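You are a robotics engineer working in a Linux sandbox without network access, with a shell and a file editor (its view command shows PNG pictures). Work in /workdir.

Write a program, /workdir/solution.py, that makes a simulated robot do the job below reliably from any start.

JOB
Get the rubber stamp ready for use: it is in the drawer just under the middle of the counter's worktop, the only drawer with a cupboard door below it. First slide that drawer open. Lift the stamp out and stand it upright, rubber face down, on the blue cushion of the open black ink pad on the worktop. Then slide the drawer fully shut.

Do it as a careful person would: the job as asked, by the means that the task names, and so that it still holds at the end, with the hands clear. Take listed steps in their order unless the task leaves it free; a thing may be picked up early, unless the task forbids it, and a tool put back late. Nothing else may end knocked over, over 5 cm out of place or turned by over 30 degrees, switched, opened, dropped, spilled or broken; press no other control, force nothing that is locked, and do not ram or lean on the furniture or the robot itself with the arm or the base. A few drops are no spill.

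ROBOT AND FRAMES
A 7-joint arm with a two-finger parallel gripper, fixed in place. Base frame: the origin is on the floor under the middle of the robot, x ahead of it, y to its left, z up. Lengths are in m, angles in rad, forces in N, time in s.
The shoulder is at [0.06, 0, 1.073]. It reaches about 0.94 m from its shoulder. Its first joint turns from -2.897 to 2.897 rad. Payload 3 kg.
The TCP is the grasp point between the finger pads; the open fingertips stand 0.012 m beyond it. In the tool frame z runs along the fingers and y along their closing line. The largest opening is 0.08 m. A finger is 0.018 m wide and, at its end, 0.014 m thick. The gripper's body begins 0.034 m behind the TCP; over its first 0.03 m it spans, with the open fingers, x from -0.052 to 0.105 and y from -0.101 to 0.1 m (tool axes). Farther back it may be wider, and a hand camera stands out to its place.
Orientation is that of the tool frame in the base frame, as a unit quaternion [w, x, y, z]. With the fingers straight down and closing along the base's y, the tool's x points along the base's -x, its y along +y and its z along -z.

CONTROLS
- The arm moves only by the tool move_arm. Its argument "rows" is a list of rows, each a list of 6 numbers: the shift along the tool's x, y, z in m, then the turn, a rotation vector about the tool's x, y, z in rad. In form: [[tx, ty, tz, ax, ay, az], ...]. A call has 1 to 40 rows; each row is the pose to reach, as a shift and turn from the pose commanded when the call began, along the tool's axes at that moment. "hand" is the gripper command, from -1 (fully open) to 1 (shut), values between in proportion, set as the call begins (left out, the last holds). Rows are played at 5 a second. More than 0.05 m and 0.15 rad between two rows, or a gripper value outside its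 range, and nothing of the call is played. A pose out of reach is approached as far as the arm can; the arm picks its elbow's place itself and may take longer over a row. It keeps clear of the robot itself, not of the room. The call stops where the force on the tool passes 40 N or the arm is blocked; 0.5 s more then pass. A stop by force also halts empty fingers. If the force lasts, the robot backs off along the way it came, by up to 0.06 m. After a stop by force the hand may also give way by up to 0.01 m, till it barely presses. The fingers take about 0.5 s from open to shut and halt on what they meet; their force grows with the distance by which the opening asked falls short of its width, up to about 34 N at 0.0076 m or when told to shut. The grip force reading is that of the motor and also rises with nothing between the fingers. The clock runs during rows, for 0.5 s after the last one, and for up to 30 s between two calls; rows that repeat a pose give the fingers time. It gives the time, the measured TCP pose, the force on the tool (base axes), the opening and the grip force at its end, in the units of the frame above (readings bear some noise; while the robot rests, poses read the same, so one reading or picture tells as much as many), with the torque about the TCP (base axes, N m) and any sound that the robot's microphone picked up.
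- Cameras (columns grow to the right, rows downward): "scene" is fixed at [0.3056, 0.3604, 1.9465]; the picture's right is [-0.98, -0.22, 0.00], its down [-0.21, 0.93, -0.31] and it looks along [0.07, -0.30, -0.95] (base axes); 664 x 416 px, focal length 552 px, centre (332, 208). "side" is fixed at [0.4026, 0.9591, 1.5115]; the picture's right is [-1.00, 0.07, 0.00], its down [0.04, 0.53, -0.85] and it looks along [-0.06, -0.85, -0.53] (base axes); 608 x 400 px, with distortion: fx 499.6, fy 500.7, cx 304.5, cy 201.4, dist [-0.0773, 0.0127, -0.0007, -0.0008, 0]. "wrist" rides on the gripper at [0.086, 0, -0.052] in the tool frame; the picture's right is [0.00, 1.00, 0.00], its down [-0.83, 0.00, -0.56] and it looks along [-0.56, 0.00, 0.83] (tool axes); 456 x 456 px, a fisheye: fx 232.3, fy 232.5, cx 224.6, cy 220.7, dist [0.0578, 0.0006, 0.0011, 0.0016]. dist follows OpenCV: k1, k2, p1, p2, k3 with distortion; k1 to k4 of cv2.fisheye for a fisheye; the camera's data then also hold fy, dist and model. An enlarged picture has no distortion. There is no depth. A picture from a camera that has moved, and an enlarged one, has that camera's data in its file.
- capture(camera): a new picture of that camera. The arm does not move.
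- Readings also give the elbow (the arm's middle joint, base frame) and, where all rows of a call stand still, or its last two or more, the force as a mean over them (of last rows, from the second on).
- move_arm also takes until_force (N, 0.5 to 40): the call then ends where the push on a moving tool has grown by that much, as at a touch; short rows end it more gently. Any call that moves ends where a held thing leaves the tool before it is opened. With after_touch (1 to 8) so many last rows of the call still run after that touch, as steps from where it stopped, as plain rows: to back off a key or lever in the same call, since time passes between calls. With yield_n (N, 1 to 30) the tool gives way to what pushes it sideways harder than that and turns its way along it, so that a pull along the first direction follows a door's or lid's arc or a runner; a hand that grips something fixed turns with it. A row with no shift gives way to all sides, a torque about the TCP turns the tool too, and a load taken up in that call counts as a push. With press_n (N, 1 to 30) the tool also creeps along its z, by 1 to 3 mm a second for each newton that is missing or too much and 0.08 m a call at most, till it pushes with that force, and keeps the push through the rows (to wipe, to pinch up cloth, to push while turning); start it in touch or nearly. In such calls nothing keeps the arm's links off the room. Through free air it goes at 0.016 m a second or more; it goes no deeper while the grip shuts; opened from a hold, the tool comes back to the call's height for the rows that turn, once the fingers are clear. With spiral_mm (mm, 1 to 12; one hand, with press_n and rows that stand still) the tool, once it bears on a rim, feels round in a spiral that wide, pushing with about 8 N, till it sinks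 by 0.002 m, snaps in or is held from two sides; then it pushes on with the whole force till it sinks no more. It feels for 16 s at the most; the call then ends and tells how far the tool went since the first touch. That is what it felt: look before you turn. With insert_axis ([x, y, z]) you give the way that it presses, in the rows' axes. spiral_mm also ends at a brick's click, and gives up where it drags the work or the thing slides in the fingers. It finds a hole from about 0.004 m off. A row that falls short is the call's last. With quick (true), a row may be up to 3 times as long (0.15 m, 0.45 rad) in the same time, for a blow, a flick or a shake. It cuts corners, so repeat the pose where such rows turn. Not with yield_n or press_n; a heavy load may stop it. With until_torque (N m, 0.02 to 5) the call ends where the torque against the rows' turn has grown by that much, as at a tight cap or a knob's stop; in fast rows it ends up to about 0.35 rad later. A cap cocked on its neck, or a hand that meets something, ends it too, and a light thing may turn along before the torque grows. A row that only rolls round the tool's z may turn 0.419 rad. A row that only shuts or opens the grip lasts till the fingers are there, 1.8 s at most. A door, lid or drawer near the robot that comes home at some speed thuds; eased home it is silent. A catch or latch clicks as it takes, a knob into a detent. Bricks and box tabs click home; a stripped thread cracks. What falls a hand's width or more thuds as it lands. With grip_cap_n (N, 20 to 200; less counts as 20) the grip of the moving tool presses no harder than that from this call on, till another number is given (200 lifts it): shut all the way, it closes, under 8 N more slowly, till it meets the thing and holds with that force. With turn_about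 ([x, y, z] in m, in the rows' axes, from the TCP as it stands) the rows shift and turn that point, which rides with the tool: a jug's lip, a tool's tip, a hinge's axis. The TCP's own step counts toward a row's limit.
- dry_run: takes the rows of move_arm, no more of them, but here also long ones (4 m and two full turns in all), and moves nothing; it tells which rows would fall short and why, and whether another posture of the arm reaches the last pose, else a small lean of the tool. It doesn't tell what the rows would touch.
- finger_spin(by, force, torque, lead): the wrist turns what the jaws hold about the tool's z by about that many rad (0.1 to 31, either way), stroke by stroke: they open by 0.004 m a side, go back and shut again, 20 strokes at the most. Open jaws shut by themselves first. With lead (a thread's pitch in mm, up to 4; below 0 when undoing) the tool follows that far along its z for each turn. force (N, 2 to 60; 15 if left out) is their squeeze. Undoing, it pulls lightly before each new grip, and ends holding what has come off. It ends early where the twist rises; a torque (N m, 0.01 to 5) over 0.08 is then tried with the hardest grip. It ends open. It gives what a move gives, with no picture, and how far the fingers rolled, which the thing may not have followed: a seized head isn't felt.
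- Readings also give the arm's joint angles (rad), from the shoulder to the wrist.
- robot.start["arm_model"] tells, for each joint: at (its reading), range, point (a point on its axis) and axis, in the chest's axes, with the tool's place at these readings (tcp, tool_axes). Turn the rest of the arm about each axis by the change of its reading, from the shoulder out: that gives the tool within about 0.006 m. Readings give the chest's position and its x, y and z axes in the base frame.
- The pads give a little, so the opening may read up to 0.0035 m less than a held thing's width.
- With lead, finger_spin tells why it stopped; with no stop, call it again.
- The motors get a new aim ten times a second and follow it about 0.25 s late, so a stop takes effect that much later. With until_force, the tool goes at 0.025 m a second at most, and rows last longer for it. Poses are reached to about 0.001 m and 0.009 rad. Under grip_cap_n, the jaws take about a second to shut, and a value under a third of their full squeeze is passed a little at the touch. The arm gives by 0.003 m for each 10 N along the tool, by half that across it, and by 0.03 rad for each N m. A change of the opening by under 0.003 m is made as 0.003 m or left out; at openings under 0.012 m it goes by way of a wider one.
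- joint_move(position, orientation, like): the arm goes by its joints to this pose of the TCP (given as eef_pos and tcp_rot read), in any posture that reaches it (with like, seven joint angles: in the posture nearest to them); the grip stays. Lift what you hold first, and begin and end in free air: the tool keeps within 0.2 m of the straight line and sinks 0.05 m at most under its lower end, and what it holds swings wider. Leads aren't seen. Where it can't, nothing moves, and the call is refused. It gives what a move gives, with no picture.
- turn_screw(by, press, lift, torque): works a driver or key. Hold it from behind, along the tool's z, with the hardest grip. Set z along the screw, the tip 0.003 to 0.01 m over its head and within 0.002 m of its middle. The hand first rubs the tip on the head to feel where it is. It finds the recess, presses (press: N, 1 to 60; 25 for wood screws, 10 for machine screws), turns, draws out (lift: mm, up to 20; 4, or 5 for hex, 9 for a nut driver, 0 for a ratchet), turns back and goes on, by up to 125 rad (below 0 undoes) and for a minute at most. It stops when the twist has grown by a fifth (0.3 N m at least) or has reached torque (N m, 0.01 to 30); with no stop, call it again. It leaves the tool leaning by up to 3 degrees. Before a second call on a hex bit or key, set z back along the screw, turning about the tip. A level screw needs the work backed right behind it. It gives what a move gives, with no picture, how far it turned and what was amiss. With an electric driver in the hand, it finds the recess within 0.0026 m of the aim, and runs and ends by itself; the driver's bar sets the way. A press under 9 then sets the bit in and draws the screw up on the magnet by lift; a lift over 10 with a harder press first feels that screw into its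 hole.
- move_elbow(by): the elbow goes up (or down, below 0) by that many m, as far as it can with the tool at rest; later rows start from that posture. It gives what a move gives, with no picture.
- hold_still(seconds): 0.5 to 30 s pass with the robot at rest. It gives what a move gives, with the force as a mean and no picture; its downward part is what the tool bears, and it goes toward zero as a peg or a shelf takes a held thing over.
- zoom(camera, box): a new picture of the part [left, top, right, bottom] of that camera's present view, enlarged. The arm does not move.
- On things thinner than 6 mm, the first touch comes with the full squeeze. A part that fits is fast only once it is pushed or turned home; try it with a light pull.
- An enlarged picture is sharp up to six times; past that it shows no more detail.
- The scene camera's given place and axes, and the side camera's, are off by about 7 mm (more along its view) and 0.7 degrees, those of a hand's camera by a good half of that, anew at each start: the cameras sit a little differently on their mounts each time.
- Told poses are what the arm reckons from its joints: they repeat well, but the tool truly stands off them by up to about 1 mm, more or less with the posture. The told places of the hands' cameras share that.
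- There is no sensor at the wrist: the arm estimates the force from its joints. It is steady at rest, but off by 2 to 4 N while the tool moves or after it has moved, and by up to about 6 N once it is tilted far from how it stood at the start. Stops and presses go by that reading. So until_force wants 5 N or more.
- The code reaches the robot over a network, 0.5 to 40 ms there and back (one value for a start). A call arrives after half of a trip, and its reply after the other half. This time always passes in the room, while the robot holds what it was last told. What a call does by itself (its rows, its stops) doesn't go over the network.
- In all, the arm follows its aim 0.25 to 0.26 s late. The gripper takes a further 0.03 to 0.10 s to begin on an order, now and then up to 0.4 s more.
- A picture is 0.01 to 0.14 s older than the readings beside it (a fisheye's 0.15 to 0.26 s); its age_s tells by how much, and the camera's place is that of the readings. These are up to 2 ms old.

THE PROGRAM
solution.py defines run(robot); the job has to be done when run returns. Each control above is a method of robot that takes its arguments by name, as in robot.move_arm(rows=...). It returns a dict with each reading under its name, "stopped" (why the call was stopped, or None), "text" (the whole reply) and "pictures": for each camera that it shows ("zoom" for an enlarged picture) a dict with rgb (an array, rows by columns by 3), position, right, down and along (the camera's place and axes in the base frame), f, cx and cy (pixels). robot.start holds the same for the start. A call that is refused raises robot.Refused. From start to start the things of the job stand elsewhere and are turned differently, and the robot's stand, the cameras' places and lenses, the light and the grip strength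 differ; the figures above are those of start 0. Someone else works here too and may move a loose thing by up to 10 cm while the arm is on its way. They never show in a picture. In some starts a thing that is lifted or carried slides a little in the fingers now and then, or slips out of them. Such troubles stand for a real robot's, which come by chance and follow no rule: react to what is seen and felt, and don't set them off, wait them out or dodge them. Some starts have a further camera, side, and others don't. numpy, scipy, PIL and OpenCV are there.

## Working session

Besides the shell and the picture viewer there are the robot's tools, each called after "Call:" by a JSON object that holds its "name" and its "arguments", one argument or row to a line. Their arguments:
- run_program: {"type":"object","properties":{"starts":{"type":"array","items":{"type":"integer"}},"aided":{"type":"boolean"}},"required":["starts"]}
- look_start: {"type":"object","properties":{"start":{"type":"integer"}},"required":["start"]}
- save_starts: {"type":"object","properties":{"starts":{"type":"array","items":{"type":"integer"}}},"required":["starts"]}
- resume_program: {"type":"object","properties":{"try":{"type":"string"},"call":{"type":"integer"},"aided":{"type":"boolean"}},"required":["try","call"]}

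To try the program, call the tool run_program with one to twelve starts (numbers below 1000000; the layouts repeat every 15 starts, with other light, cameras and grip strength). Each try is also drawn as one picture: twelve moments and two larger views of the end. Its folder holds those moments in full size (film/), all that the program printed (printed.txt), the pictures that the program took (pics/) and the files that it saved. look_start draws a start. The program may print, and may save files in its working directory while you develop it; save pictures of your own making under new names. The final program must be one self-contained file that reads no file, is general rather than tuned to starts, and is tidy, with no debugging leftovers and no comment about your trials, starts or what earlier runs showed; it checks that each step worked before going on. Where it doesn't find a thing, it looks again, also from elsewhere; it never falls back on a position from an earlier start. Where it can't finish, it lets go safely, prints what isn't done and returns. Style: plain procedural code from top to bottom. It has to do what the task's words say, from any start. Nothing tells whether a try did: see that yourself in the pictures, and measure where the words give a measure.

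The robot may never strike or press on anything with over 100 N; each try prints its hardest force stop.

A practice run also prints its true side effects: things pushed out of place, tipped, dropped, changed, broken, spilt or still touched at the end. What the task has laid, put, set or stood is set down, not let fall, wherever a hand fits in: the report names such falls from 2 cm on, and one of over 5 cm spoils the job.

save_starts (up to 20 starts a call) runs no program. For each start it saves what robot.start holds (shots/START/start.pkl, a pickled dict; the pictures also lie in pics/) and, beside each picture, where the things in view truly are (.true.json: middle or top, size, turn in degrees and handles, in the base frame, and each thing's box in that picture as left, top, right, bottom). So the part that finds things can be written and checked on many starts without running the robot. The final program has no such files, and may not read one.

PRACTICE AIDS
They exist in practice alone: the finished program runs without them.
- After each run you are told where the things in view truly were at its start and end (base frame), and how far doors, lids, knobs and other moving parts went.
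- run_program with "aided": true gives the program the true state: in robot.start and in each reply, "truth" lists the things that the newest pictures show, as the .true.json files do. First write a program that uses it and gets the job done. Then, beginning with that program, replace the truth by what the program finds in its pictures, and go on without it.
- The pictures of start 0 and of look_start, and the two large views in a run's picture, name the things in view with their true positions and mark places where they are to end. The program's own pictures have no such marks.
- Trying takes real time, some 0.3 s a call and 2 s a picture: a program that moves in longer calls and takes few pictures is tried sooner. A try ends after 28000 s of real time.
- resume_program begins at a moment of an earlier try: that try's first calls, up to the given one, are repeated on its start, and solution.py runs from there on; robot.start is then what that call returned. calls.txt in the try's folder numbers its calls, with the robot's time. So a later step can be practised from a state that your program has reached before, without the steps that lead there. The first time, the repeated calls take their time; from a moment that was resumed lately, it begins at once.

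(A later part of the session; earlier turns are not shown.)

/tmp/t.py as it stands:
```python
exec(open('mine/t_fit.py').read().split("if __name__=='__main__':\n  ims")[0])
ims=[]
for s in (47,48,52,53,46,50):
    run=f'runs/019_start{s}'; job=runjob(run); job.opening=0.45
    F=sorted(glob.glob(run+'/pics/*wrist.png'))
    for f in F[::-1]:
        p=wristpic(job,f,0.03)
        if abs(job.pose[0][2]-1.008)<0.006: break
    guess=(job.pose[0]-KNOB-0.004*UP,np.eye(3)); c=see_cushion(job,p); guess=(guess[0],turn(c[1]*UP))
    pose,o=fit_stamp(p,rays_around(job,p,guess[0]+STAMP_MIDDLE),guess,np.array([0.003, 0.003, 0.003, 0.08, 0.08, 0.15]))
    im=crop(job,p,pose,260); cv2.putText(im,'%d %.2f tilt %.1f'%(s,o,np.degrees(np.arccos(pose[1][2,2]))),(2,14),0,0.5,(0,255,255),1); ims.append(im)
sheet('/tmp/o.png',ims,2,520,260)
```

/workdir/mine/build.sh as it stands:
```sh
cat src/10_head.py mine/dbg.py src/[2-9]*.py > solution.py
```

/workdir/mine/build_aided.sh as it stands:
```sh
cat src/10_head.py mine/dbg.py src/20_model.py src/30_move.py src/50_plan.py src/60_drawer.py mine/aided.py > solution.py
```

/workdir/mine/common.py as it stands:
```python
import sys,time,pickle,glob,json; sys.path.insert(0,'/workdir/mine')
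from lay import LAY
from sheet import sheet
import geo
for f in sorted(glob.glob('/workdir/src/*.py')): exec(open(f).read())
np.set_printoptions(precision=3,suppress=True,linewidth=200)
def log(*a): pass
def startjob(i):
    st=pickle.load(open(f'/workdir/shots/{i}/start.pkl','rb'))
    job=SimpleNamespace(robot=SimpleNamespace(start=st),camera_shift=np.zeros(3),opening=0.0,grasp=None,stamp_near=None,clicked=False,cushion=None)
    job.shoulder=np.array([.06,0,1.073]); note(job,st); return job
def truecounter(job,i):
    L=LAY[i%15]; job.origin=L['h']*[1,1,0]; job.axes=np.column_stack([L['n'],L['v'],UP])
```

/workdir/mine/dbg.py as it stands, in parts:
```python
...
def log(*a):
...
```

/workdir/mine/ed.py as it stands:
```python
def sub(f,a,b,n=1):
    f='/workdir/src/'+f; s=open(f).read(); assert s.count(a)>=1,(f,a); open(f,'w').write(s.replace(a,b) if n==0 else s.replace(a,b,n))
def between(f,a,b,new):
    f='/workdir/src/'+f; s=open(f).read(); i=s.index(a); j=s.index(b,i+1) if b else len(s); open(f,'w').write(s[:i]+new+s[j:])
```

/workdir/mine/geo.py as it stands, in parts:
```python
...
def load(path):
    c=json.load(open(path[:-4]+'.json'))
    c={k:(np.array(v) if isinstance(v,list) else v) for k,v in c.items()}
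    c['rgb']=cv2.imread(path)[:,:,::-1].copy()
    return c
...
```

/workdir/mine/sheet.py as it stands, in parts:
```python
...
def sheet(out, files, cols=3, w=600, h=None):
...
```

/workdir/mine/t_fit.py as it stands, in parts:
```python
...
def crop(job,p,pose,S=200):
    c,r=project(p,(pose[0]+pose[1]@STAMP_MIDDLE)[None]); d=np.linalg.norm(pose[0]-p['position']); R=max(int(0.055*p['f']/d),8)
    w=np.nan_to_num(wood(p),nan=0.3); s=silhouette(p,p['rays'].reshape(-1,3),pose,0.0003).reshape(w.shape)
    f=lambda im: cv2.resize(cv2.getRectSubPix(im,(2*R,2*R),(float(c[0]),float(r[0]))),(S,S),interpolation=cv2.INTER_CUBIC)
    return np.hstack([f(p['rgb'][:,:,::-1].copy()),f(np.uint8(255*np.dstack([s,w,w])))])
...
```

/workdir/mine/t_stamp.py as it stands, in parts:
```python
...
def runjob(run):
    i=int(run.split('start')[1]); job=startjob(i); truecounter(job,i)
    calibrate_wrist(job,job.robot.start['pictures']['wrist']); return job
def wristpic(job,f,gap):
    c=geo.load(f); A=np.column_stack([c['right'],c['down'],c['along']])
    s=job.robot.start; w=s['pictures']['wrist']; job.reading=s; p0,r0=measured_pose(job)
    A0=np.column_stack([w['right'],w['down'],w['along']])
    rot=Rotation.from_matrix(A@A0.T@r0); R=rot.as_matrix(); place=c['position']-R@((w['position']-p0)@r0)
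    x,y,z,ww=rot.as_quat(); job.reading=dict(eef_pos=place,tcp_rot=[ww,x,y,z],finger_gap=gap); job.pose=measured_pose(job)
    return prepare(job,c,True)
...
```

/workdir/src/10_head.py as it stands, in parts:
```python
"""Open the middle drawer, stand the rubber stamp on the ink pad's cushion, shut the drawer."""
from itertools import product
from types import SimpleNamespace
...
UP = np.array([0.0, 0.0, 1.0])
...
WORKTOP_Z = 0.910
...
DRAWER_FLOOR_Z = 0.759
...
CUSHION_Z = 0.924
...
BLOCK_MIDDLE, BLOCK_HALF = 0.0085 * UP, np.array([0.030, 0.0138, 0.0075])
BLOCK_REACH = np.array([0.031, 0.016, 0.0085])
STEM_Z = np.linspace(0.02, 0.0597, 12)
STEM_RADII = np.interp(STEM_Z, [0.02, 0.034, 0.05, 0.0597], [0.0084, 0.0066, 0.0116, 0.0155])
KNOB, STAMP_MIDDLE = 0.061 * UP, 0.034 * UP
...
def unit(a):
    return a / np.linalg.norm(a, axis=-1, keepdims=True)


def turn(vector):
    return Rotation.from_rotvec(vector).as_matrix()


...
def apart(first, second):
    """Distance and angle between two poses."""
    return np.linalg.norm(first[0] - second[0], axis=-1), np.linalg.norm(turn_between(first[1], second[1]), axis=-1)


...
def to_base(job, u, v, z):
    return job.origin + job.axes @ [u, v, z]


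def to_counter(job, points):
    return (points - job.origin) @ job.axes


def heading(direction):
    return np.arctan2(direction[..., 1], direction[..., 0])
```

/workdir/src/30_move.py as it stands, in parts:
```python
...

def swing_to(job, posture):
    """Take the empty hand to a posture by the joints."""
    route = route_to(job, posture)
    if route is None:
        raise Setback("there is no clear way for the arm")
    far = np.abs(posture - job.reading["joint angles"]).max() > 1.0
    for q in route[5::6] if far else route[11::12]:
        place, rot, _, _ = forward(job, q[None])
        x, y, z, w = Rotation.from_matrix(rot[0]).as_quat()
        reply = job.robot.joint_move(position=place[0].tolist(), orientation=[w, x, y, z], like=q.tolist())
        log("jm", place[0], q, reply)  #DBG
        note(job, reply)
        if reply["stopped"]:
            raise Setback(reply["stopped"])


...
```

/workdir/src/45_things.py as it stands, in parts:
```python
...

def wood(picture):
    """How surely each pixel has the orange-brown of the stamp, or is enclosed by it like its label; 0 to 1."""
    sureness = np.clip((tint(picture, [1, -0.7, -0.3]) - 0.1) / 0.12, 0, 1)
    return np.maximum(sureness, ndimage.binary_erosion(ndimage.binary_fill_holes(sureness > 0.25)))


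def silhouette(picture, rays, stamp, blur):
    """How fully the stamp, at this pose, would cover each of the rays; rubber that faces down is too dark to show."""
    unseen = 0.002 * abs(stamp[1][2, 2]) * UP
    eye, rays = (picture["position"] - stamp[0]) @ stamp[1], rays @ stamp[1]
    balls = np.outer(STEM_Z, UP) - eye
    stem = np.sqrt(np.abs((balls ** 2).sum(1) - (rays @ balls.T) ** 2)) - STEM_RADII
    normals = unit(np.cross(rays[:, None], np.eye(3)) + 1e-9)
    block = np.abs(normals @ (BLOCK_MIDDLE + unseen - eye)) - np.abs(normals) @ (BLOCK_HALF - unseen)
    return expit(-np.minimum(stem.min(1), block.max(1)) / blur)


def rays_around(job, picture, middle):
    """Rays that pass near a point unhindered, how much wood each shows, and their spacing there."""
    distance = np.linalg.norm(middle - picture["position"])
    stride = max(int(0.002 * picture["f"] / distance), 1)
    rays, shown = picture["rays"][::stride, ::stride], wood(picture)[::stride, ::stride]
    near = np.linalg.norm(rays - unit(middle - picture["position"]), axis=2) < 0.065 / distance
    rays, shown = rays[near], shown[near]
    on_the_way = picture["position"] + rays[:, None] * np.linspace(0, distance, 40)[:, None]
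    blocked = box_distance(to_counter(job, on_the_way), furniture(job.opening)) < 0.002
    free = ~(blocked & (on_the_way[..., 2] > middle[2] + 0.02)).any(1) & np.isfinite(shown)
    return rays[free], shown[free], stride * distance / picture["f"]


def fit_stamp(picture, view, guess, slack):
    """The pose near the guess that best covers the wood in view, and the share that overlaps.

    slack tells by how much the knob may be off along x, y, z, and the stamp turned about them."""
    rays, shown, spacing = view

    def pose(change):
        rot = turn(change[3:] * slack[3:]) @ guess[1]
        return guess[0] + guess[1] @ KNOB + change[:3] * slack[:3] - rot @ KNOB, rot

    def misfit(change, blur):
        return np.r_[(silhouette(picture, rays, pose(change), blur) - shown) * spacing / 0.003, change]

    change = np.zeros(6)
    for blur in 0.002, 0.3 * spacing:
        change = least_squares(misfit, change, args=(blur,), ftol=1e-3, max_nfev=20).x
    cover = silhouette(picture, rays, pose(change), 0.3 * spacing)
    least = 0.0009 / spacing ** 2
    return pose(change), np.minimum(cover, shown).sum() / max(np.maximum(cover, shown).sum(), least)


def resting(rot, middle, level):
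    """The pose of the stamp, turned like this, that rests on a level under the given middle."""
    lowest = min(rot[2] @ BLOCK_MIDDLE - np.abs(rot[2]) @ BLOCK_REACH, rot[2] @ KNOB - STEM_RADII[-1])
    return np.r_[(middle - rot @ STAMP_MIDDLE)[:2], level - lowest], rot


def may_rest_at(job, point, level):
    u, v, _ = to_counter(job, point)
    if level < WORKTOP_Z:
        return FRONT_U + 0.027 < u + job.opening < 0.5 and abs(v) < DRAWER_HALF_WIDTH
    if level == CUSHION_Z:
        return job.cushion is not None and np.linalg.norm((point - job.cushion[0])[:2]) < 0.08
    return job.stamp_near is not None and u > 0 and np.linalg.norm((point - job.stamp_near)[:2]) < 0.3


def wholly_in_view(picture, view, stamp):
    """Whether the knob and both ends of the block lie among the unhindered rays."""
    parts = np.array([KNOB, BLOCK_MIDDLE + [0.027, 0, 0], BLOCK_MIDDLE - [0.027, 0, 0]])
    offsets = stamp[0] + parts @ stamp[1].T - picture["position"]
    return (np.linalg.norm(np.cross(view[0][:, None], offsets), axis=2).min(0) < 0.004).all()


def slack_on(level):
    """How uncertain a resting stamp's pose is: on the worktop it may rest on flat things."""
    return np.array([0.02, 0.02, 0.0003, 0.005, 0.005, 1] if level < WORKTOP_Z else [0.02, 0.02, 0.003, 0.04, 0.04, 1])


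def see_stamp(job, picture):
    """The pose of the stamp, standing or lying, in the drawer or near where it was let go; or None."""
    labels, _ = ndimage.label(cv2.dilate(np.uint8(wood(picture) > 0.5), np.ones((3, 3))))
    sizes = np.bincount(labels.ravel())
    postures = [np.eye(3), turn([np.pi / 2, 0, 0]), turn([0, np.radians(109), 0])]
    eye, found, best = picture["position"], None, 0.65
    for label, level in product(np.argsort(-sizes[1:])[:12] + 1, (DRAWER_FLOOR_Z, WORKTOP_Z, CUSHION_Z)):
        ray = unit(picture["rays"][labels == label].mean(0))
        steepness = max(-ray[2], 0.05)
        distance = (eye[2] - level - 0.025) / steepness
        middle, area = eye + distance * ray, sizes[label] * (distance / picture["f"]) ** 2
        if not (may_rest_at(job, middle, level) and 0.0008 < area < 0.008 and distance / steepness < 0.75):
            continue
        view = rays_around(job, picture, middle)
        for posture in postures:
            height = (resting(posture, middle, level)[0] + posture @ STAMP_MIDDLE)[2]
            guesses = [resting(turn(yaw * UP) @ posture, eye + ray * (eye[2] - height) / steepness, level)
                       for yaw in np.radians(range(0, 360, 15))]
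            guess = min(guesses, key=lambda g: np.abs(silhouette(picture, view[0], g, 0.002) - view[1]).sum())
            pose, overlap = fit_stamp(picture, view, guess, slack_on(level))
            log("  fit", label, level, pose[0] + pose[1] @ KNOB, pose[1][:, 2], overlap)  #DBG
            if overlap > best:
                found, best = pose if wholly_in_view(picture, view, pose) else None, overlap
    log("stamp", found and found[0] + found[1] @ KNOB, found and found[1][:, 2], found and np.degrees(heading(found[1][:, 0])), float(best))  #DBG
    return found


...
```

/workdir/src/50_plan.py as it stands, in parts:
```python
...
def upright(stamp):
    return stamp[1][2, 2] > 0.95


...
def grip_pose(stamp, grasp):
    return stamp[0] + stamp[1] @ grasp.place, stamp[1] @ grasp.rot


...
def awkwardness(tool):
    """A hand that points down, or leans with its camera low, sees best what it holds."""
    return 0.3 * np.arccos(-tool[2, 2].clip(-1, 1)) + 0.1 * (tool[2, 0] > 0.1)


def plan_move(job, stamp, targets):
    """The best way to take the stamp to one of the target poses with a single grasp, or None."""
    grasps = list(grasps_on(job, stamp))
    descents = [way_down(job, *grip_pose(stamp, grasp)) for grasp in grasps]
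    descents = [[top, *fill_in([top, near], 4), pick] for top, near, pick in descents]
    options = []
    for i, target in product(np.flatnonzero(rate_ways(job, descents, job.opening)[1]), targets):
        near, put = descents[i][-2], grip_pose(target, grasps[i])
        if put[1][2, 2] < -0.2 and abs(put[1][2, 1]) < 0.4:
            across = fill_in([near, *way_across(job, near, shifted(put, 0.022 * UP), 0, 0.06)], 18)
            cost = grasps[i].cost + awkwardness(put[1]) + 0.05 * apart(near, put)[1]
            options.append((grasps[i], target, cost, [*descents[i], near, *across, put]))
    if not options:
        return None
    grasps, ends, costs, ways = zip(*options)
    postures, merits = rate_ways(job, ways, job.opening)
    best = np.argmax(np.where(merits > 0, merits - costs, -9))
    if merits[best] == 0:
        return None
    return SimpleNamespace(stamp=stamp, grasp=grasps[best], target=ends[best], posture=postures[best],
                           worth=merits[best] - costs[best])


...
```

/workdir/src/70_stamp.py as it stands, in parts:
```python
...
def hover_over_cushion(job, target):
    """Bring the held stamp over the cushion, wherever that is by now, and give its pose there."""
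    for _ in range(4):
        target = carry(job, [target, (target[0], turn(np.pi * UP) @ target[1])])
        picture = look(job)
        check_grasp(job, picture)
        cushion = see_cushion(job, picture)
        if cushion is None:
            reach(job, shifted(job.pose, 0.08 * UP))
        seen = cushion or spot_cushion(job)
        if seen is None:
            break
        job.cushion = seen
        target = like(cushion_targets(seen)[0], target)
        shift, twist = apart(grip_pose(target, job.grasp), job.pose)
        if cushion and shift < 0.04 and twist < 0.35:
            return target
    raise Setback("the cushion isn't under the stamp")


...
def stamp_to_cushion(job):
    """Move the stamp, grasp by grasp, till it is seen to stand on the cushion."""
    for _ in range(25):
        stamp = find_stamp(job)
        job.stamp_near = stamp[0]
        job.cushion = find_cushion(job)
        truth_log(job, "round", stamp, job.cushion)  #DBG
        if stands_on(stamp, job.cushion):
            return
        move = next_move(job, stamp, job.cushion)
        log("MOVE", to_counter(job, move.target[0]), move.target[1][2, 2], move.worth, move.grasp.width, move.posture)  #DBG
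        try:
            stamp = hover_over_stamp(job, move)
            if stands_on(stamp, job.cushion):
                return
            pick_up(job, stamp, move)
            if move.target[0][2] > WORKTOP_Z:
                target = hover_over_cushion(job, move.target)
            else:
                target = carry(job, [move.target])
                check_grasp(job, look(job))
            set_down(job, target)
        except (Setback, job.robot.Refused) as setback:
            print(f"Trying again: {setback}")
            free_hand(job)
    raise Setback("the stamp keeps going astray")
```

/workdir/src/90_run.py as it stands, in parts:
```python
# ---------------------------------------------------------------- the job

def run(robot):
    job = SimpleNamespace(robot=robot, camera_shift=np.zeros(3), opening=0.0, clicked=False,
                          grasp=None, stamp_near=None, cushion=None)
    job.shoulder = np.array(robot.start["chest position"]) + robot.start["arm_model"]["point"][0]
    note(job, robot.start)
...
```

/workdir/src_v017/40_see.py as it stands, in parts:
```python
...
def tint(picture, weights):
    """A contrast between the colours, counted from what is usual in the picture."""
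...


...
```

```bash
cd /workdir; rm -rf src_v019; cp -r src src_v019; cat > /tmp/e.py <<'EOF'
exec(open('/workdir/mine/ed.py').read())
between('45_things.py','def wood(picture):','def rays_around','''def wood(picture):
    """How surely each pixel has the orange-brown of the stamp, from 0 to 1."""
    return np.clip((tint(picture, [1, -0.7, -0.3]) - 0.1) / 0.12, 0, 1)


def expected_wood(picture, view, stamp, blur):
    """How much wood each ray of a view would show with the stamp at this pose.

    Rubber that faces down is too dark to show, and the near side of the block may bear the white label."""
    eye, rays = (picture["position"] - stamp[0]) @ stamp[1], view.rays @ stamp[1]
    balls = np.outer(STEM_Z, UP) - eye
    stem = (np.sqrt(np.abs((balls ** 2).sum(1) - (rays @ balls.T) ** 2)) - STEM_RADII).min(1)
    normals = unit(np.cross(rays[:, None], np.eye(3)) + 1e-9)
    unseen = 0.002 * abs(stamp[1][2, 2]) * UP
    boxes = (BLOCK_MIDDLE + unseen, BLOCK_HALF - unseen), (LABEL_MIDDLE * [1, np.sign(eye[1]), 1], LABEL_HALF)
    block, label = ((np.abs(normals @ (middle - eye)) - np.abs(normals) @ half).max(1) for middle, half in boxes)
    cover = expit(-np.minimum(stem, block) / blur)
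    label = cover * expit(-label / blur)
    return cover - label * np.clip(label @ (cover - view.wood) / (label @ label + 1e-6), 0, 1)


''')
sub('45_things.py','return rays[free], shown[free], stride * distance / picture["f"]','return SimpleNamespace(rays=rays[free], wood=shown[free], spacing=stride * distance / picture["f"])')
between('45_things.py','''    rays, shown, spacing = view
''','def resting','''    def pose(change):
        rot = turn(change[3:] * slack[3:]) @ guess[1]
        return guess[0] + guess[1] @ KNOB + change[:3] * slack[:3] - rot @ KNOB, rot

    def misfit(change, blur):
        return np.r_[(expected_wood(picture, view, pose(change), blur) - view.wood) * view.spacing / 0.003, change]

    change = np.zeros(6)
    for blur in 0.002, 0.3 * view.spacing:
        change = least_squares(misfit, change, args=(blur,), ftol=1e-3, max_nfev=20).x
    cover = expected_wood(picture, view, pose(change), blur)
    either = max(np.maximum(cover, view.wood).sum(), 0.0009 / view.spacing ** 2)
    return pose(change), np.minimum(cover, view.wood).sum() / either


''')
sub('45_things.py','np.cross(view[0][:, None], offsets)','np.cross(view.rays[:, None], offsets)')
sub('45_things.py','np.abs(silhouette(picture, view[0], g, 0.002) - view[1]).sum()','np.abs(expected_wood(picture, view, g, 0.002) - view.wood).sum()')
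sub('10_head.py','STEM_Z =','LABEL_MIDDLE, LABEL_HALF = np.array([0, 0.015, 0.0105]), np.array([0.024, 0.0005, 0.005])\nSTEM_Z =')
EOF
python3 /tmp/e.py
cat > mine/t_model2.py <<'EOF'
import os
exec(open('mine/t_stamp.py').read().split("if __name__")[0])
if os.environ.get('OLD'): exec(open('src_v019/45_things.py').read()); log=lambda *a:0
from multiprocessing import Pool
D=pickle.load(open('/tmp/D.pkl','rb'))
D=[d for d in D if not upright(d[2])]+[d for d in D if upright(d[2])][::2]
jobs={r:runjob(r) for r in set(d[0] for d in D)}
for j in jobs.values(): j.opening=0.46
P=[wristpic(jobs[r],f,0.05) for r,f,_,_ in D]
V=[rays_around(jobs[d[0]],p,d[2][0]+d[2][1]@STAMP_MIDDLE) for d,p in zip(D,P)]
def trial(a):
    globals().update({k:np.array(v) for k,v in a.items()})
    R=[]
    for (r,f,pose,t),p,v in zip(D,P,V):
        q,o=fit_stamp(p,v,pose,slack_on(pose[0][2]+0.001))
        R.append((upright(pose),o,1000*np.linalg.norm(q[0]+q[1]@KNOB-t[1]),abs((np.degrees(heading(q[1][:,0]))-t[2]+90)%180-90)))
    R=np.array(R); U=R[:,0]>0
    f=lambda X:'iou %.3f min %.2f err %.2f max %.1f yaw %.2f max %.1f'%(X[:,1].mean(),X[:,1].min(),X[:,2].mean(),X[:,2].max(),X[:,3].mean(),X[:,3].max())
    return '%s\n   up %s | lying %s'%(a,f(R[U]),f(R[~U]))
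if __name__=='__main__':
    with Pool(2) as Q:
        for r in Q.imap(trial,eval(sys.argv[1])): print(r,flush=True)
EOF
OLD=1 python3 mine/t_model2.py "[{}]"; time python3 mine/t_model2.py "[dict(LABEL_MIDDLE=(0,y,z),LABEL_HALF=(hx,.0005,hz)) for y,z,hx,hz in [(.015,.0105,.024,.005),(.015,.0105,.024,.004),(.014,.0105,.024,.005),(.015,.0095,.024,.005),(.015,.0115,.024,.005),(.015,.0105,.026,.005),(.016,.0105,.024,.005),(.015,.0105,.022,.005)]]"
```

```text
{}
   up iou 0.943 min 0.89 err 2.65 max 11.4 yaw 0.63 max 3.2 | lying iou 0.890 min 0.68 err 2.16 max 3.8 yaw 0.27 max 0.9
{'LABEL_MIDDLE': (0, 0.015, 0.0105), 'LABEL_HALF': (0.024, 0.0005, 0.005)}
   up iou 0.943 min 0.86 err 2.61 max 11.4 yaw 0.57 max 2.0 | lying iou 0.901 min 0.83 err 2.20 max 4.1 yaw 0.26 max 1.0
{'LABEL_MIDDLE': (0, 0.015, 0.0105), 'LABEL_HALF': (0.024, 0.0005, 0.004)}
   up iou 0.944 min 0.87 err 2.60 max 11.4 yaw 0.55 max 1.8 | lying iou 0.894 min 0.80 err 2.23 max 4.1 yaw 0.27 max 1.0
{'LABEL_MIDDLE': (0, 0.014, 0.0105), 'LABEL_HALF': (0.024, 0.0005, 0.005)}
   up iou 0.943 min 0.85 err 2.63 max 11.4 yaw 0.61 max 2.1 | lying iou 0.900 min 0.83 err 2.20 max 3.8 yaw 0.26 max 1.0
{'LABEL_MIDDLE': (0, 0.015, 0.0095), 'LABEL_HALF': (0.024, 0.0005, 0.005)}
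   up iou 0.944 min 0.87 err 2.60 max 11.4 yaw 0.55 max 1.8 | lying iou 0.901 min 0.84 err 2.17 max 4.0 yaw 0.25 max 1.1
{'LABEL_MIDDLE': (0, 0.015, 0.0115), 'LABEL_HALF': (0.024, 0.0005, 0.005)}
   up iou 0.943 min 0.85 err 2.61 max 11.4 yaw 0.60 max 2.0 | lying iou 0.890 min 0.81 err 2.28 max 4.2 yaw 0.29 max 1.0
{'LABEL_MIDDLE': (0, 0.015, 0.0105), 'LABEL_HALF': (0.026, 0.0005, 0.005)}
   up iou 0.943 min 0.86 err 2.60 max 11.4 yaw 0.58 max 2.0 | lying iou 0.896 min 0.83 err 2.16 max 4.2 yaw 0.27 max 1.0
{'LABEL_MIDDLE': (0, 0.016, 0.0105), 'LABEL_HALF': (0.024, 0.0005, 0.005)}
   up iou 0.944 min 0.87 err 2.58 max 11.4 yaw 0.54 max 1.8 | lying iou 0.901 min 0.83 err 2.18 max 3.8 yaw 0.26 max 1.0
{'LABEL_MIDDLE': (0, 0.015, 0.0105), 'LABEL_HALF': (0.022, 0.0005, 0.005)}
   up iou 0.943 min 0.86 err 2.62 max 11.4 yaw 0.58 max 2.0 | lying iou 0.895 min 0.81 err 2.22 max 4.1 yaw 0.27 max 1.0
real	3m23.594s
user	6m23.448s
sys	0m3.542s
```

```bash
cd /workdir; sed -i 's/np.array(\[0, 0.015, 0.0105\]), np.array(\[0.024, 0.0005, 0.005\])/np.array([0, 0.016, 0.0097]), np.array([0.024, 0.0005, 0.005])/' src/10_head.py; grep -n LABEL_MIDDLE, src/10_head.py
sed -i "s/s=silhouette(p,p\['rays'\].reshape(-1,3),pose,0.0003)/s=expected_wood(p,SimpleNamespace(rays=p['rays'].reshape(-1,3),wood=w.ravel()),pose,0.0003)/" mine/t_fit.py
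cat >> /tmp/t.py <<'EOF'
run='runs/018_start41'; job=runjob(run); job.opening=0.35; job.stamp_near=np.array([.68,.15,.98]); job.cushion=(np.array([.686,.156,.924]),0)
p=wristpic(job,f'{run}/pics/117_wrist.png',0.0496); log=print
pose=see_stamp(job,p); ims+= [crop(job,p,pose,260)]
sheet('/tmp/o.png',ims,2,520,260)
EOF
python3 /tmp/t.py
cat > mine/t_model3.py <<'EOF'
exec(open('mine/t_stamp.py').read().split("if __name__")[0])
from multiprocessing import Pool
D=pickle.load(open('/tmp/D.pkl','rb'))
def one(d):
    global log
    run,f,old,t=d; job=runjob(run); job.opening=0.46; job.stamp_near=to_base(job,0.1,-0.25,0.9); job.cushion=(LAY[int(run.split('start')[1])%15]['pad'],0)
    got=[]; log=lambda *a: got.append(a); t0=time.time()
    pose=see_stamp(job,wristpic(job,f,0.05)); fits=[g for g in got if g[0]=='  fit']
    if pose is None: return (f,0,99,0,0,0)
    other=max([g[-1] for g in fits if (g[4][2]>0.9)!=upright(pose)],default=0)
    return f,got[-1][-1],1000*np.linalg.norm(pose[0]+pose[1]@KNOB-t[1]),upright(pose)==upright(old),other,time.time()-t0
if __name__=='__main__':
    with Pool(2) as P: R=P.map(one,D)
    print(len(R),'time',np.mean([r[5] for r in R]),'err',np.mean([r[2] for r in R]))
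    for r in R:
        if r[1]<0.82 or r[2]>7 or not r[3] or r[1]-r[4]<0.05: print(r[0],'iou %.2f err %.1f same %d other %.2f'%r[1:5])
EOF
time python3 mine/t_model3.py
```

```text
30:LABEL_MIDDLE, LABEL_HALF = np.array([0, 0.016, 0.0097]), np.array([0.024, 0.0005, 0.005])
  fit 1 0.91 [0.687 0.162 0.984] [0.016 0.006 1.   ] 0.9009980413354836
  fit 1 0.91 [0.726 0.217 0.932] [0.577 0.813 0.083] 0.5791228169798087
  fit 1 0.91 [0.691 0.167 0.932] [-0.535 -0.767 -0.354] 0.5917010875783205
  fit 1 0.924 [0.686 0.16  0.986] [0.012 0.002 1.   ] 0.9181274866761143
  fit 1 0.924 [0.72  0.21  0.941] [0.568 0.816 0.112] 0.6092728712809907
  fit 1 0.924 [0.685 0.159 0.939] [-0.538 -0.782 -0.314] 0.6098797930056042
stamp [0.686 0.16  0.986] [0.012 0.002 1.   ] -33.319073563717396 0.9181274866761143
216 time 2.8430622429759413 err 2.8253589967078447
runs/017_start31/pics/145_wrist.png iou 0.66 err 13.5 same 1 other 0.56
runs/018_start34/pics/030_wrist.png iou 0.94 err 11.3 same 1 other 0.71
runs/019_start49/pics/030_wrist.png iou 0.94 err 11.3 same 1 other 0.74
runs/019_start51/pics/081_wrist.png iou 0.00 err 99.0 same 0 other 0.00
runs/019_start51/pics/187_wrist.png iou 0.90 err 2.6 same 1 other 0.85
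real	6m32.708s
user	11m51.022s
sys	0m38.016s
```

View /tmp/o.png

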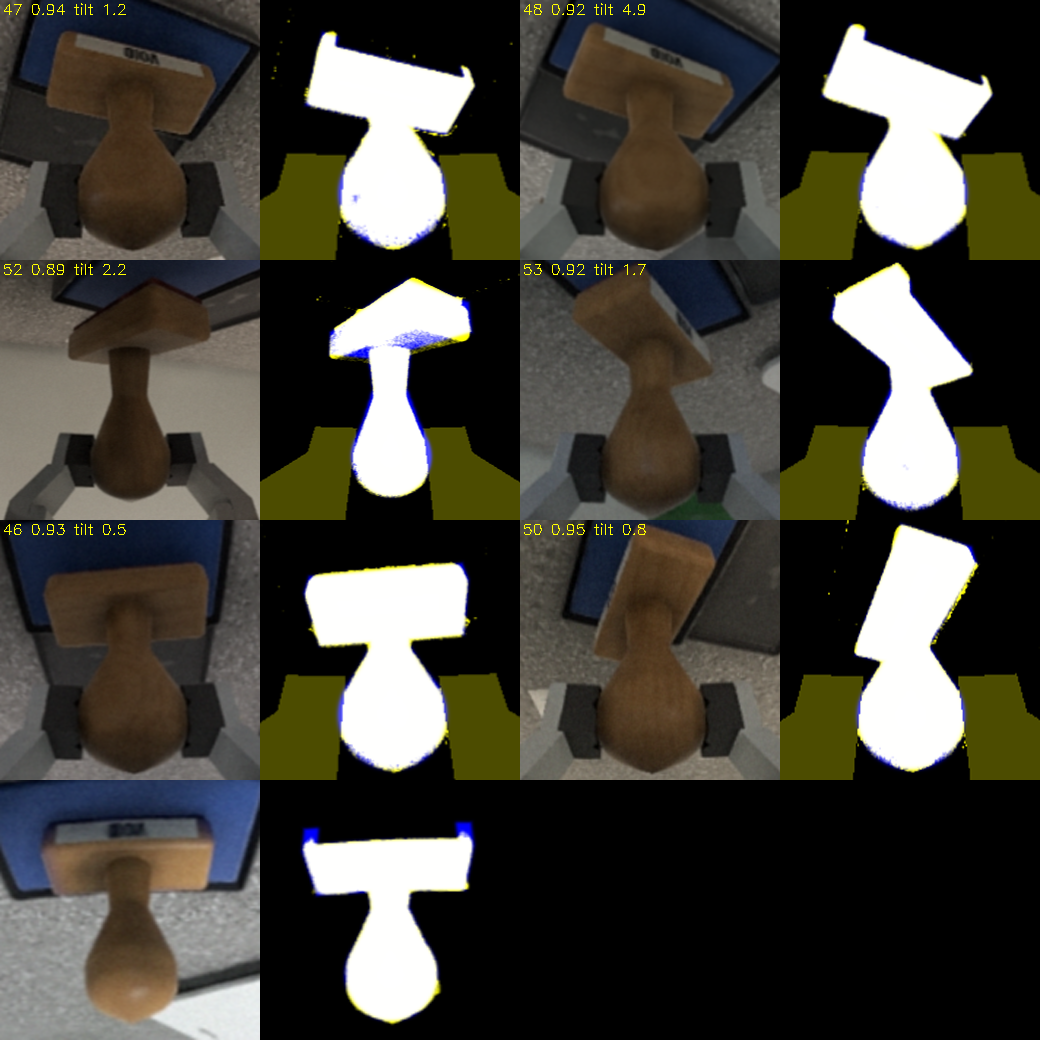

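```bash
cd /workdir; cat > /tmp/t2.py <<'EOF'
exec(open('mine/t_fit.py').read().split("if __name__=='__main__':\n  ims")[0])
D=pickle.load(open('/tmp/D.pkl','rb')); ims=[]
for run,f,old,t in D:
    if f not in ('runs/017_start31/pics/145_wrist.png','runs/019_start51/pics/081_wrist.png','runs/019_start51/pics/187_wrist.png'): continue
    job=runjob(run); job.opening=0.46; job.stamp_near=to_base(job,0.1,-0.25,0.9); job.cushion=(LAY[int(run.split('start')[1])%15]['pad'],0)
    p=wristpic(job,f,0.05); log=print; print(f,t[1]); pose=see_stamp(job,p) or old
    ims+=[crop(job,p,pose,240)]
sheet('/tmp/o.png',ims,2,480,240)
EOF
python3 /tmp/t2.py
```

```text
runs/017_start31/pics/145_wrist.png [0.613 0.163 0.82 ]
  fit 1 0.759 [0.613 0.149 0.82 ] [0.001 0.    1.   ] 0.6606385768587573
  fit 1 0.759 [0.588 0.142 0.775] [-0.867 -0.498  0.002] 0.5592312302059103
  fit 1 0.759 [0.59  0.147 0.774] [-0.944  0.041 -0.326] 0.4967101644112782
stamp [0.613 0.149 0.82 ] [0.001 0.    1.   ] -2.8652622780183408 0.6606385768587573
calib [-0.004 -0.     0.006] 0.7834650278091431
runs/019_start51/pics/081_wrist.png [0.285 0.177 0.775]
  fit 2 0.759 [0.314 0.186 0.82 ] [ 0.002 -0.004  1.   ] 0.4905701717424502
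  fit 2 0.759 [0.33  0.201 0.775] [ 0.919  0.394 -0.001] 0.40647343097865246
  fit 2 0.759 [0.283 0.175 0.774] [-0.887 -0.328 -0.325] 0.5554444917891478
  fit 1 0.759 [0.329 0.197 0.82 ] [-0.    -0.002  1.   ] 0.39908848355330273
  fit 1 0.759 [0.351 0.189 0.775] [ 0.952 -0.305  0.001] 0.35957590176470317
  fit 1 0.759 [0.341 0.191 0.774] [ 0.387 -0.863 -0.324] 0.32802858523656403
stamp None None None 0.65
calib [-0.004 -0.     0.006] 0.7834650278091431
runs/019_start51/pics/187_wrist.png [ 0.688 -0.178  0.985]
  fit 1 0.91 [ 0.692 -0.184  0.979] [ 0.027 -0.038  0.999] 0.8937986309078991
  fit 1 0.91 [ 0.68  -0.168  0.928] [-0.543  0.84   0.   ] 0.6406979243921188
  fit 1 0.91 [ 0.711 -0.212  0.933] [ 0.537 -0.769 -0.348] 0.838119977421276
  fit 1 0.924 [ 0.689 -0.18   0.986] [0.    0.002 1.   ] 0.8968550767653607
  fit 1 0.924 [ 0.678 -0.165  0.939] [-0.546  0.838  0.024] 0.6302027914465426
  fit 1 0.924 [ 0.709 -0.209  0.941] [ 0.533 -0.769 -0.353] 0.8477527843472542
stamp [ 0.689 -0.18   0.986] [0.    0.002 1.   ] 127.7519654434444 0.8968550767653607
```

View /tmp/o.png

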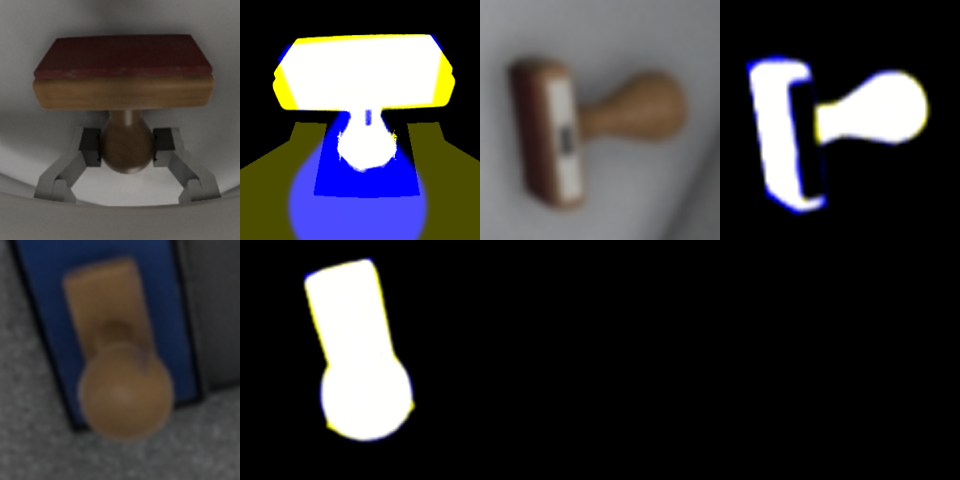

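```bash
cd /workdir; cat > /tmp/e.py <<'EOF'
exec(open('/workdir/mine/ed.py').read())
sub('45_things.py','''    labels, _ = ndimage.label(cv2.dilate(np.uint8(wood(picture) > 0.5), np.ones((3, 3))))
    sizes = np.bincount(labels.ravel())
''','''    wooden = np.uint8(wood(picture) > 0.5)
    blobs = ndimage.label(cv2.dilate(wooden, np.ones((11, 11))))[0] * wooden
    sizes = np.bincount(blobs.ravel())
''')
sub('45_things.py','for label, level in product(','for blob, level in product(')
sub('45_things.py','[labels == label]','[blobs == blob]')
sub('45_things.py','sizes[label]','sizes[blob]')
sub('45_things.py','log("  fit", label,','log("  fit", blob,')
sub('45_things.py','0.0008 < area','0.0006 < area')
sub('45_things.py','found, best = picture["position"], None, 0.65','found, best = picture["position"], None, 0.7')
EOF
python3 /tmp/e.py; time python3 mine/t_model3.py
```

```text
216 time 2.7673663386592158 err 2.7736634422119666
runs/017_start31/pics/145_wrist.png iou 0.00 err 99.0 same 0 other 0.00
runs/018_start34/pics/030_wrist.png iou 0.94 err 11.3 same 1 other 0.71
runs/019_start49/pics/030_wrist.png iou 0.94 err 11.3 same 1 other 0.74
runs/019_start51/pics/187_wrist.png iou 0.90 err 2.6 same 1 other 0.85
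real	6m22.014s
user	11m6.549s
sys	0m36.789s
```

```bash
cd /workdir; cat > mine/t_height.py <<'EOF'
exec(open('mine/t_stamp.py').read().split("if __name__")[0])
from multiprocessing import Pool
D=pickle.load(open('/tmp/D.pkl','rb'))
def one(d):
    run,f,old,t=d; job=runjob(run); job.opening=0.46
    p=wristpic(job,f,0.05); knob=old[0]+old[1]@KNOB; dist=np.linalg.norm(knob-p['position'])
    if dist>0.15 or (upright(old) and hash(f)%2): return None
    v=rays_around(job,p,old[0]+old[1]@STAMP_MIDDLE); out=[]
    ray=unit(knob-p['position'])
    for zs,ts in (0.003,0.04),(0.01,0.04),(0.01,0.1):
        for dz in (0,-0.018):
            g=(old[0]+ray*dz/ray[2],old[1])
            q,o=fit_stamp(p,v,g,np.array([.02,.02,zs,ts,ts,1])); e=1000*(q[0]+q[1]@KNOB-t[1]); out+=[e[2],np.linalg.norm(e[:2])]
    return [upright(old)]+out
if __name__=='__main__':
    with Pool(2) as P: R=np.array([r for r in P.map(one,D) if r])
    for U in (1,0):
        X=R[R[:,0]==U,1:]; print('upright',U,len(X)); print(' mean',X.mean(0).round(1)); print(' sd  ',X.std(0).round(1)); print(' max ',np.abs(X).max(0).round(1))
EOF
time python3 mine/t_height.py
```

```text
upright 1 30
 mean [ 0.2  1.7 -8.  28.8  0.3  1.6 -1.8 24.4  0.1  1.7 -2.  24.6]
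 sd   [ 1.3  1.   3.3 86.1  1.6  1.   4.1 87.   1.6  1.   4.1 86.4]
 max  [  3.2   5.2  18.5 429.    3.3   5.2  19.4 432.    3.3   5.3  19.1 429.3]
upright 0 8
 mean [-1.3  2.1 -7.4  5.5 -1.7  2.3 -2.5  2.9 -1.9  2.3 -2.7  3. ]
 sd   [0.7 1.2 1.2 5.9 0.9 1.5 1.  2.3 1.  1.4 1.  2.4]
 max  [ 2.4  4.4  9.6 14.5  3.   5.2  4.4  7.1  3.2  4.8  4.7  7.1]
real	1m55.816s
user	3m20.633s
sys	0m18.542s
```

```bash
cd /workdir; cat > mine/t_height2.py <<'EOF'
exec(open('mine/t_stamp.py').read().split("if __name__")[0])
from multiprocessing import Pool
D=[d for d in pickle.load(open('/tmp/D.pkl','rb')) if d[3][1][2]>0.91]
def one(d):
    run,f,old,t=d; job=runjob(run); job.opening=0.46
    p=wristpic(job,f,0.05); knob=old[0]+old[1]@KNOB; dist=np.linalg.norm(knob-p['position'])
    v=rays_around(job,p,old[0]+old[1]@STAMP_MIDDLE); out=[]
    ray=unit(knob-p['position']); dz0=t[1][2]-knob[2]
    for zs,dz in (0.003,0),(0.01,0),(0.01,-0.014),(0.02,-0.014):
        g=(old[0]+ray*(dz+dz0)/ray[2],old[1])
        q,o=fit_stamp(p,v,g,np.array([.02,.02,zs,.04,.04,1])); e=1000*(q[0]+q[1]@KNOB-t[1]); out+=[e[2],np.linalg.norm(e[:2])]
    return [upright(old),dist]+out
if __name__=='__main__':
    with Pool(2) as P: R=np.array(P.map(one,D))
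    for U in (1,0):
        X=R[R[:,0]==U,1:]; print('upright',U,len(X)); print(' mean',X.mean(0).round(2)); print(' sd  ',X.std(0).round(2)); print(' max ',np.abs(X).max(0).round(2))
EOF
time python3 mine/t_height2.py
```

```text
upright 1 35
 mean [ 0.16 -0.23  2.23 -0.4   2.43 -1.74  3.2  -0.93  2.79]
 sd   [0.01 0.85 1.17 1.47 1.19 1.71 1.42 1.68 1.32]
 max  [0.19 1.97 5.5  3.13 5.22 4.48 5.92 3.62 5.57]
upright 0 8
 mean [ 0.2   0.37  1.4   0.64  1.4  -0.01  1.37  0.5   1.39]
 sd   [0.04 1.26 0.58 1.89 0.63 1.8  0.58 1.95 0.62]
 max  [0.24 1.98 2.65 3.37 2.73 2.94 2.64 3.29 2.72]
real	1m9.936s
user	2m3.822s
sys	0m6.867s
```

```bash
cd /workdir; cat > /tmp/e.py <<'EOF'
exec(open('/workdir/mine/ed.py').read())
sub('45_things.py','''    if level == CUSHION_Z:
        return job.cushion is not None and np.linalg.norm((point - job.cushion[0])[:2]) < 0.08
''','')
sub('45_things.py','(DRAWER_FLOOR_Z, WORKTOP_Z, CUSHION_Z)','(DRAWER_FLOOR_Z, WORKTOP_Z)')
sub('45_things.py','''    return np.array([0.02, 0.02, 0.0003, 0.005, 0.005, 1] if level < WORKTOP_Z else [0.02, 0.02, 0.003, 0.04, 0.04, 1])
''','''    rise, lean = (0.0003, 0.005) if level < WORKTOP_Z else (0.02, 0.05)
    return np.array([0.02, 0.02, rise, lean, lean, 1])
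''')
sub('70_stamp.py','job.cushion = find_cushion','cushion = find_cushion')
sub('70_stamp.py','        job.cushion = seen\n','')
sub('70_stamp.py','job.cushion','cushion',0)
sub('90_run.py','cushion=None','failed_grips=[]')
sub('70_stamp.py','''            print(f"Trying again: {setback}")
''','''            print(f"Trying again: {setback}")
            job.failed_grips.append(grip_pose(move.stamp, move.grasp))
''')
sub('50_plan.py','''def plan_move(''','''def failures_like(job, tool):
    """How often a grip at about this pose has come to nothing."""
    return sum(shift < 0.012 and twist < 0.3 for shift, twist in (apart(tool, grip) for grip in job.failed_grips))


def plan_move(''')
sub('50_plan.py','''        near, put = descents[i][-2], grip_pose(target, grasps[i])
''','''        (*_, near, pick), put = descents[i], grip_pose(target, grasps[i])
''')
sub('50_plan.py','''cost = grasps[i].cost + awkwardness(put[1]) + 0.05 * apart(near, put)[1]''','''cost = grasps[i].cost + awkwardness(put[1]) + 0.05 * apart(near, put)[1] + 0.3 * failures_like(job, pick)''')
sub('30_move.py','''            swing_to(job, posture)
            return True
''','''            with suppress(job.robot.Refused):
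                swing_to(job, posture)
                return True
''')
sub('10_head.py','from itertools','from contextlib import suppress\nfrom itertools')
EOF
python3 /tmp/e.py; sed -i 's/cushion=None)/failed_grips=[])/' mine/common.py; sed -i "s/^def one(d):/D=[d for d in D if d[3][1][2]>float(sys.argv[1])]\ndef one(d):/" mine/t_model3.py; time python3 mine/t_model3.py 0.91; grep -il refus runs/*/printed.txt | head
cat > mine/inject.py <<'EOF'


_fs, _fc, _n = find_stamp, find_cushion, [0, 0]
def find_stamp(job):
    s = _fs(job); _n[0] += 1
    if _n[0] == 1:
        u, v, z = to_counter(job, s[0])
        s = (to_base(job, min(u - 0.03, -0.1), v - np.sign(v) * 0.085, z), turn(0.5 * UP) @ s[1])
    return s
def find_cushion(job):
    c = _fc(job); _n[1] += 1
    if _n[1] <= 2:
        a = job.robot.start["joint angles"][0] * 1000
        c = (c[0] + 0.1 * np.array([np.cos(a), np.sin(a), 0]), c[1] + 0.4)
    return c
EOF
sh mine/build.sh; cat mine/inject.py >> solution.py; python3 -c "import solution"
```

```text
43 time 2.099528046541436 err 9.804980471125745
runs/018_start37/pics/066_wrist.png iou 0.00 err 99.0 same 0 other 0.00
runs/018_start42/pics/064_wrist.png iou 0.00 err 99.0 same 0 other 0.00
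runs/019_start51/pics/187_wrist.png iou 0.92 err 2.9 same 1 other 0.88
runs/019_start52/pics/066_wrist.png iou 0.00 err 99.0 same 0 other 0.00
runs/012_start0/printed.txt
runs/012_start7/printed.txt
real	1m1.833s
user	1m49.112s
sys	0m7.376s
```

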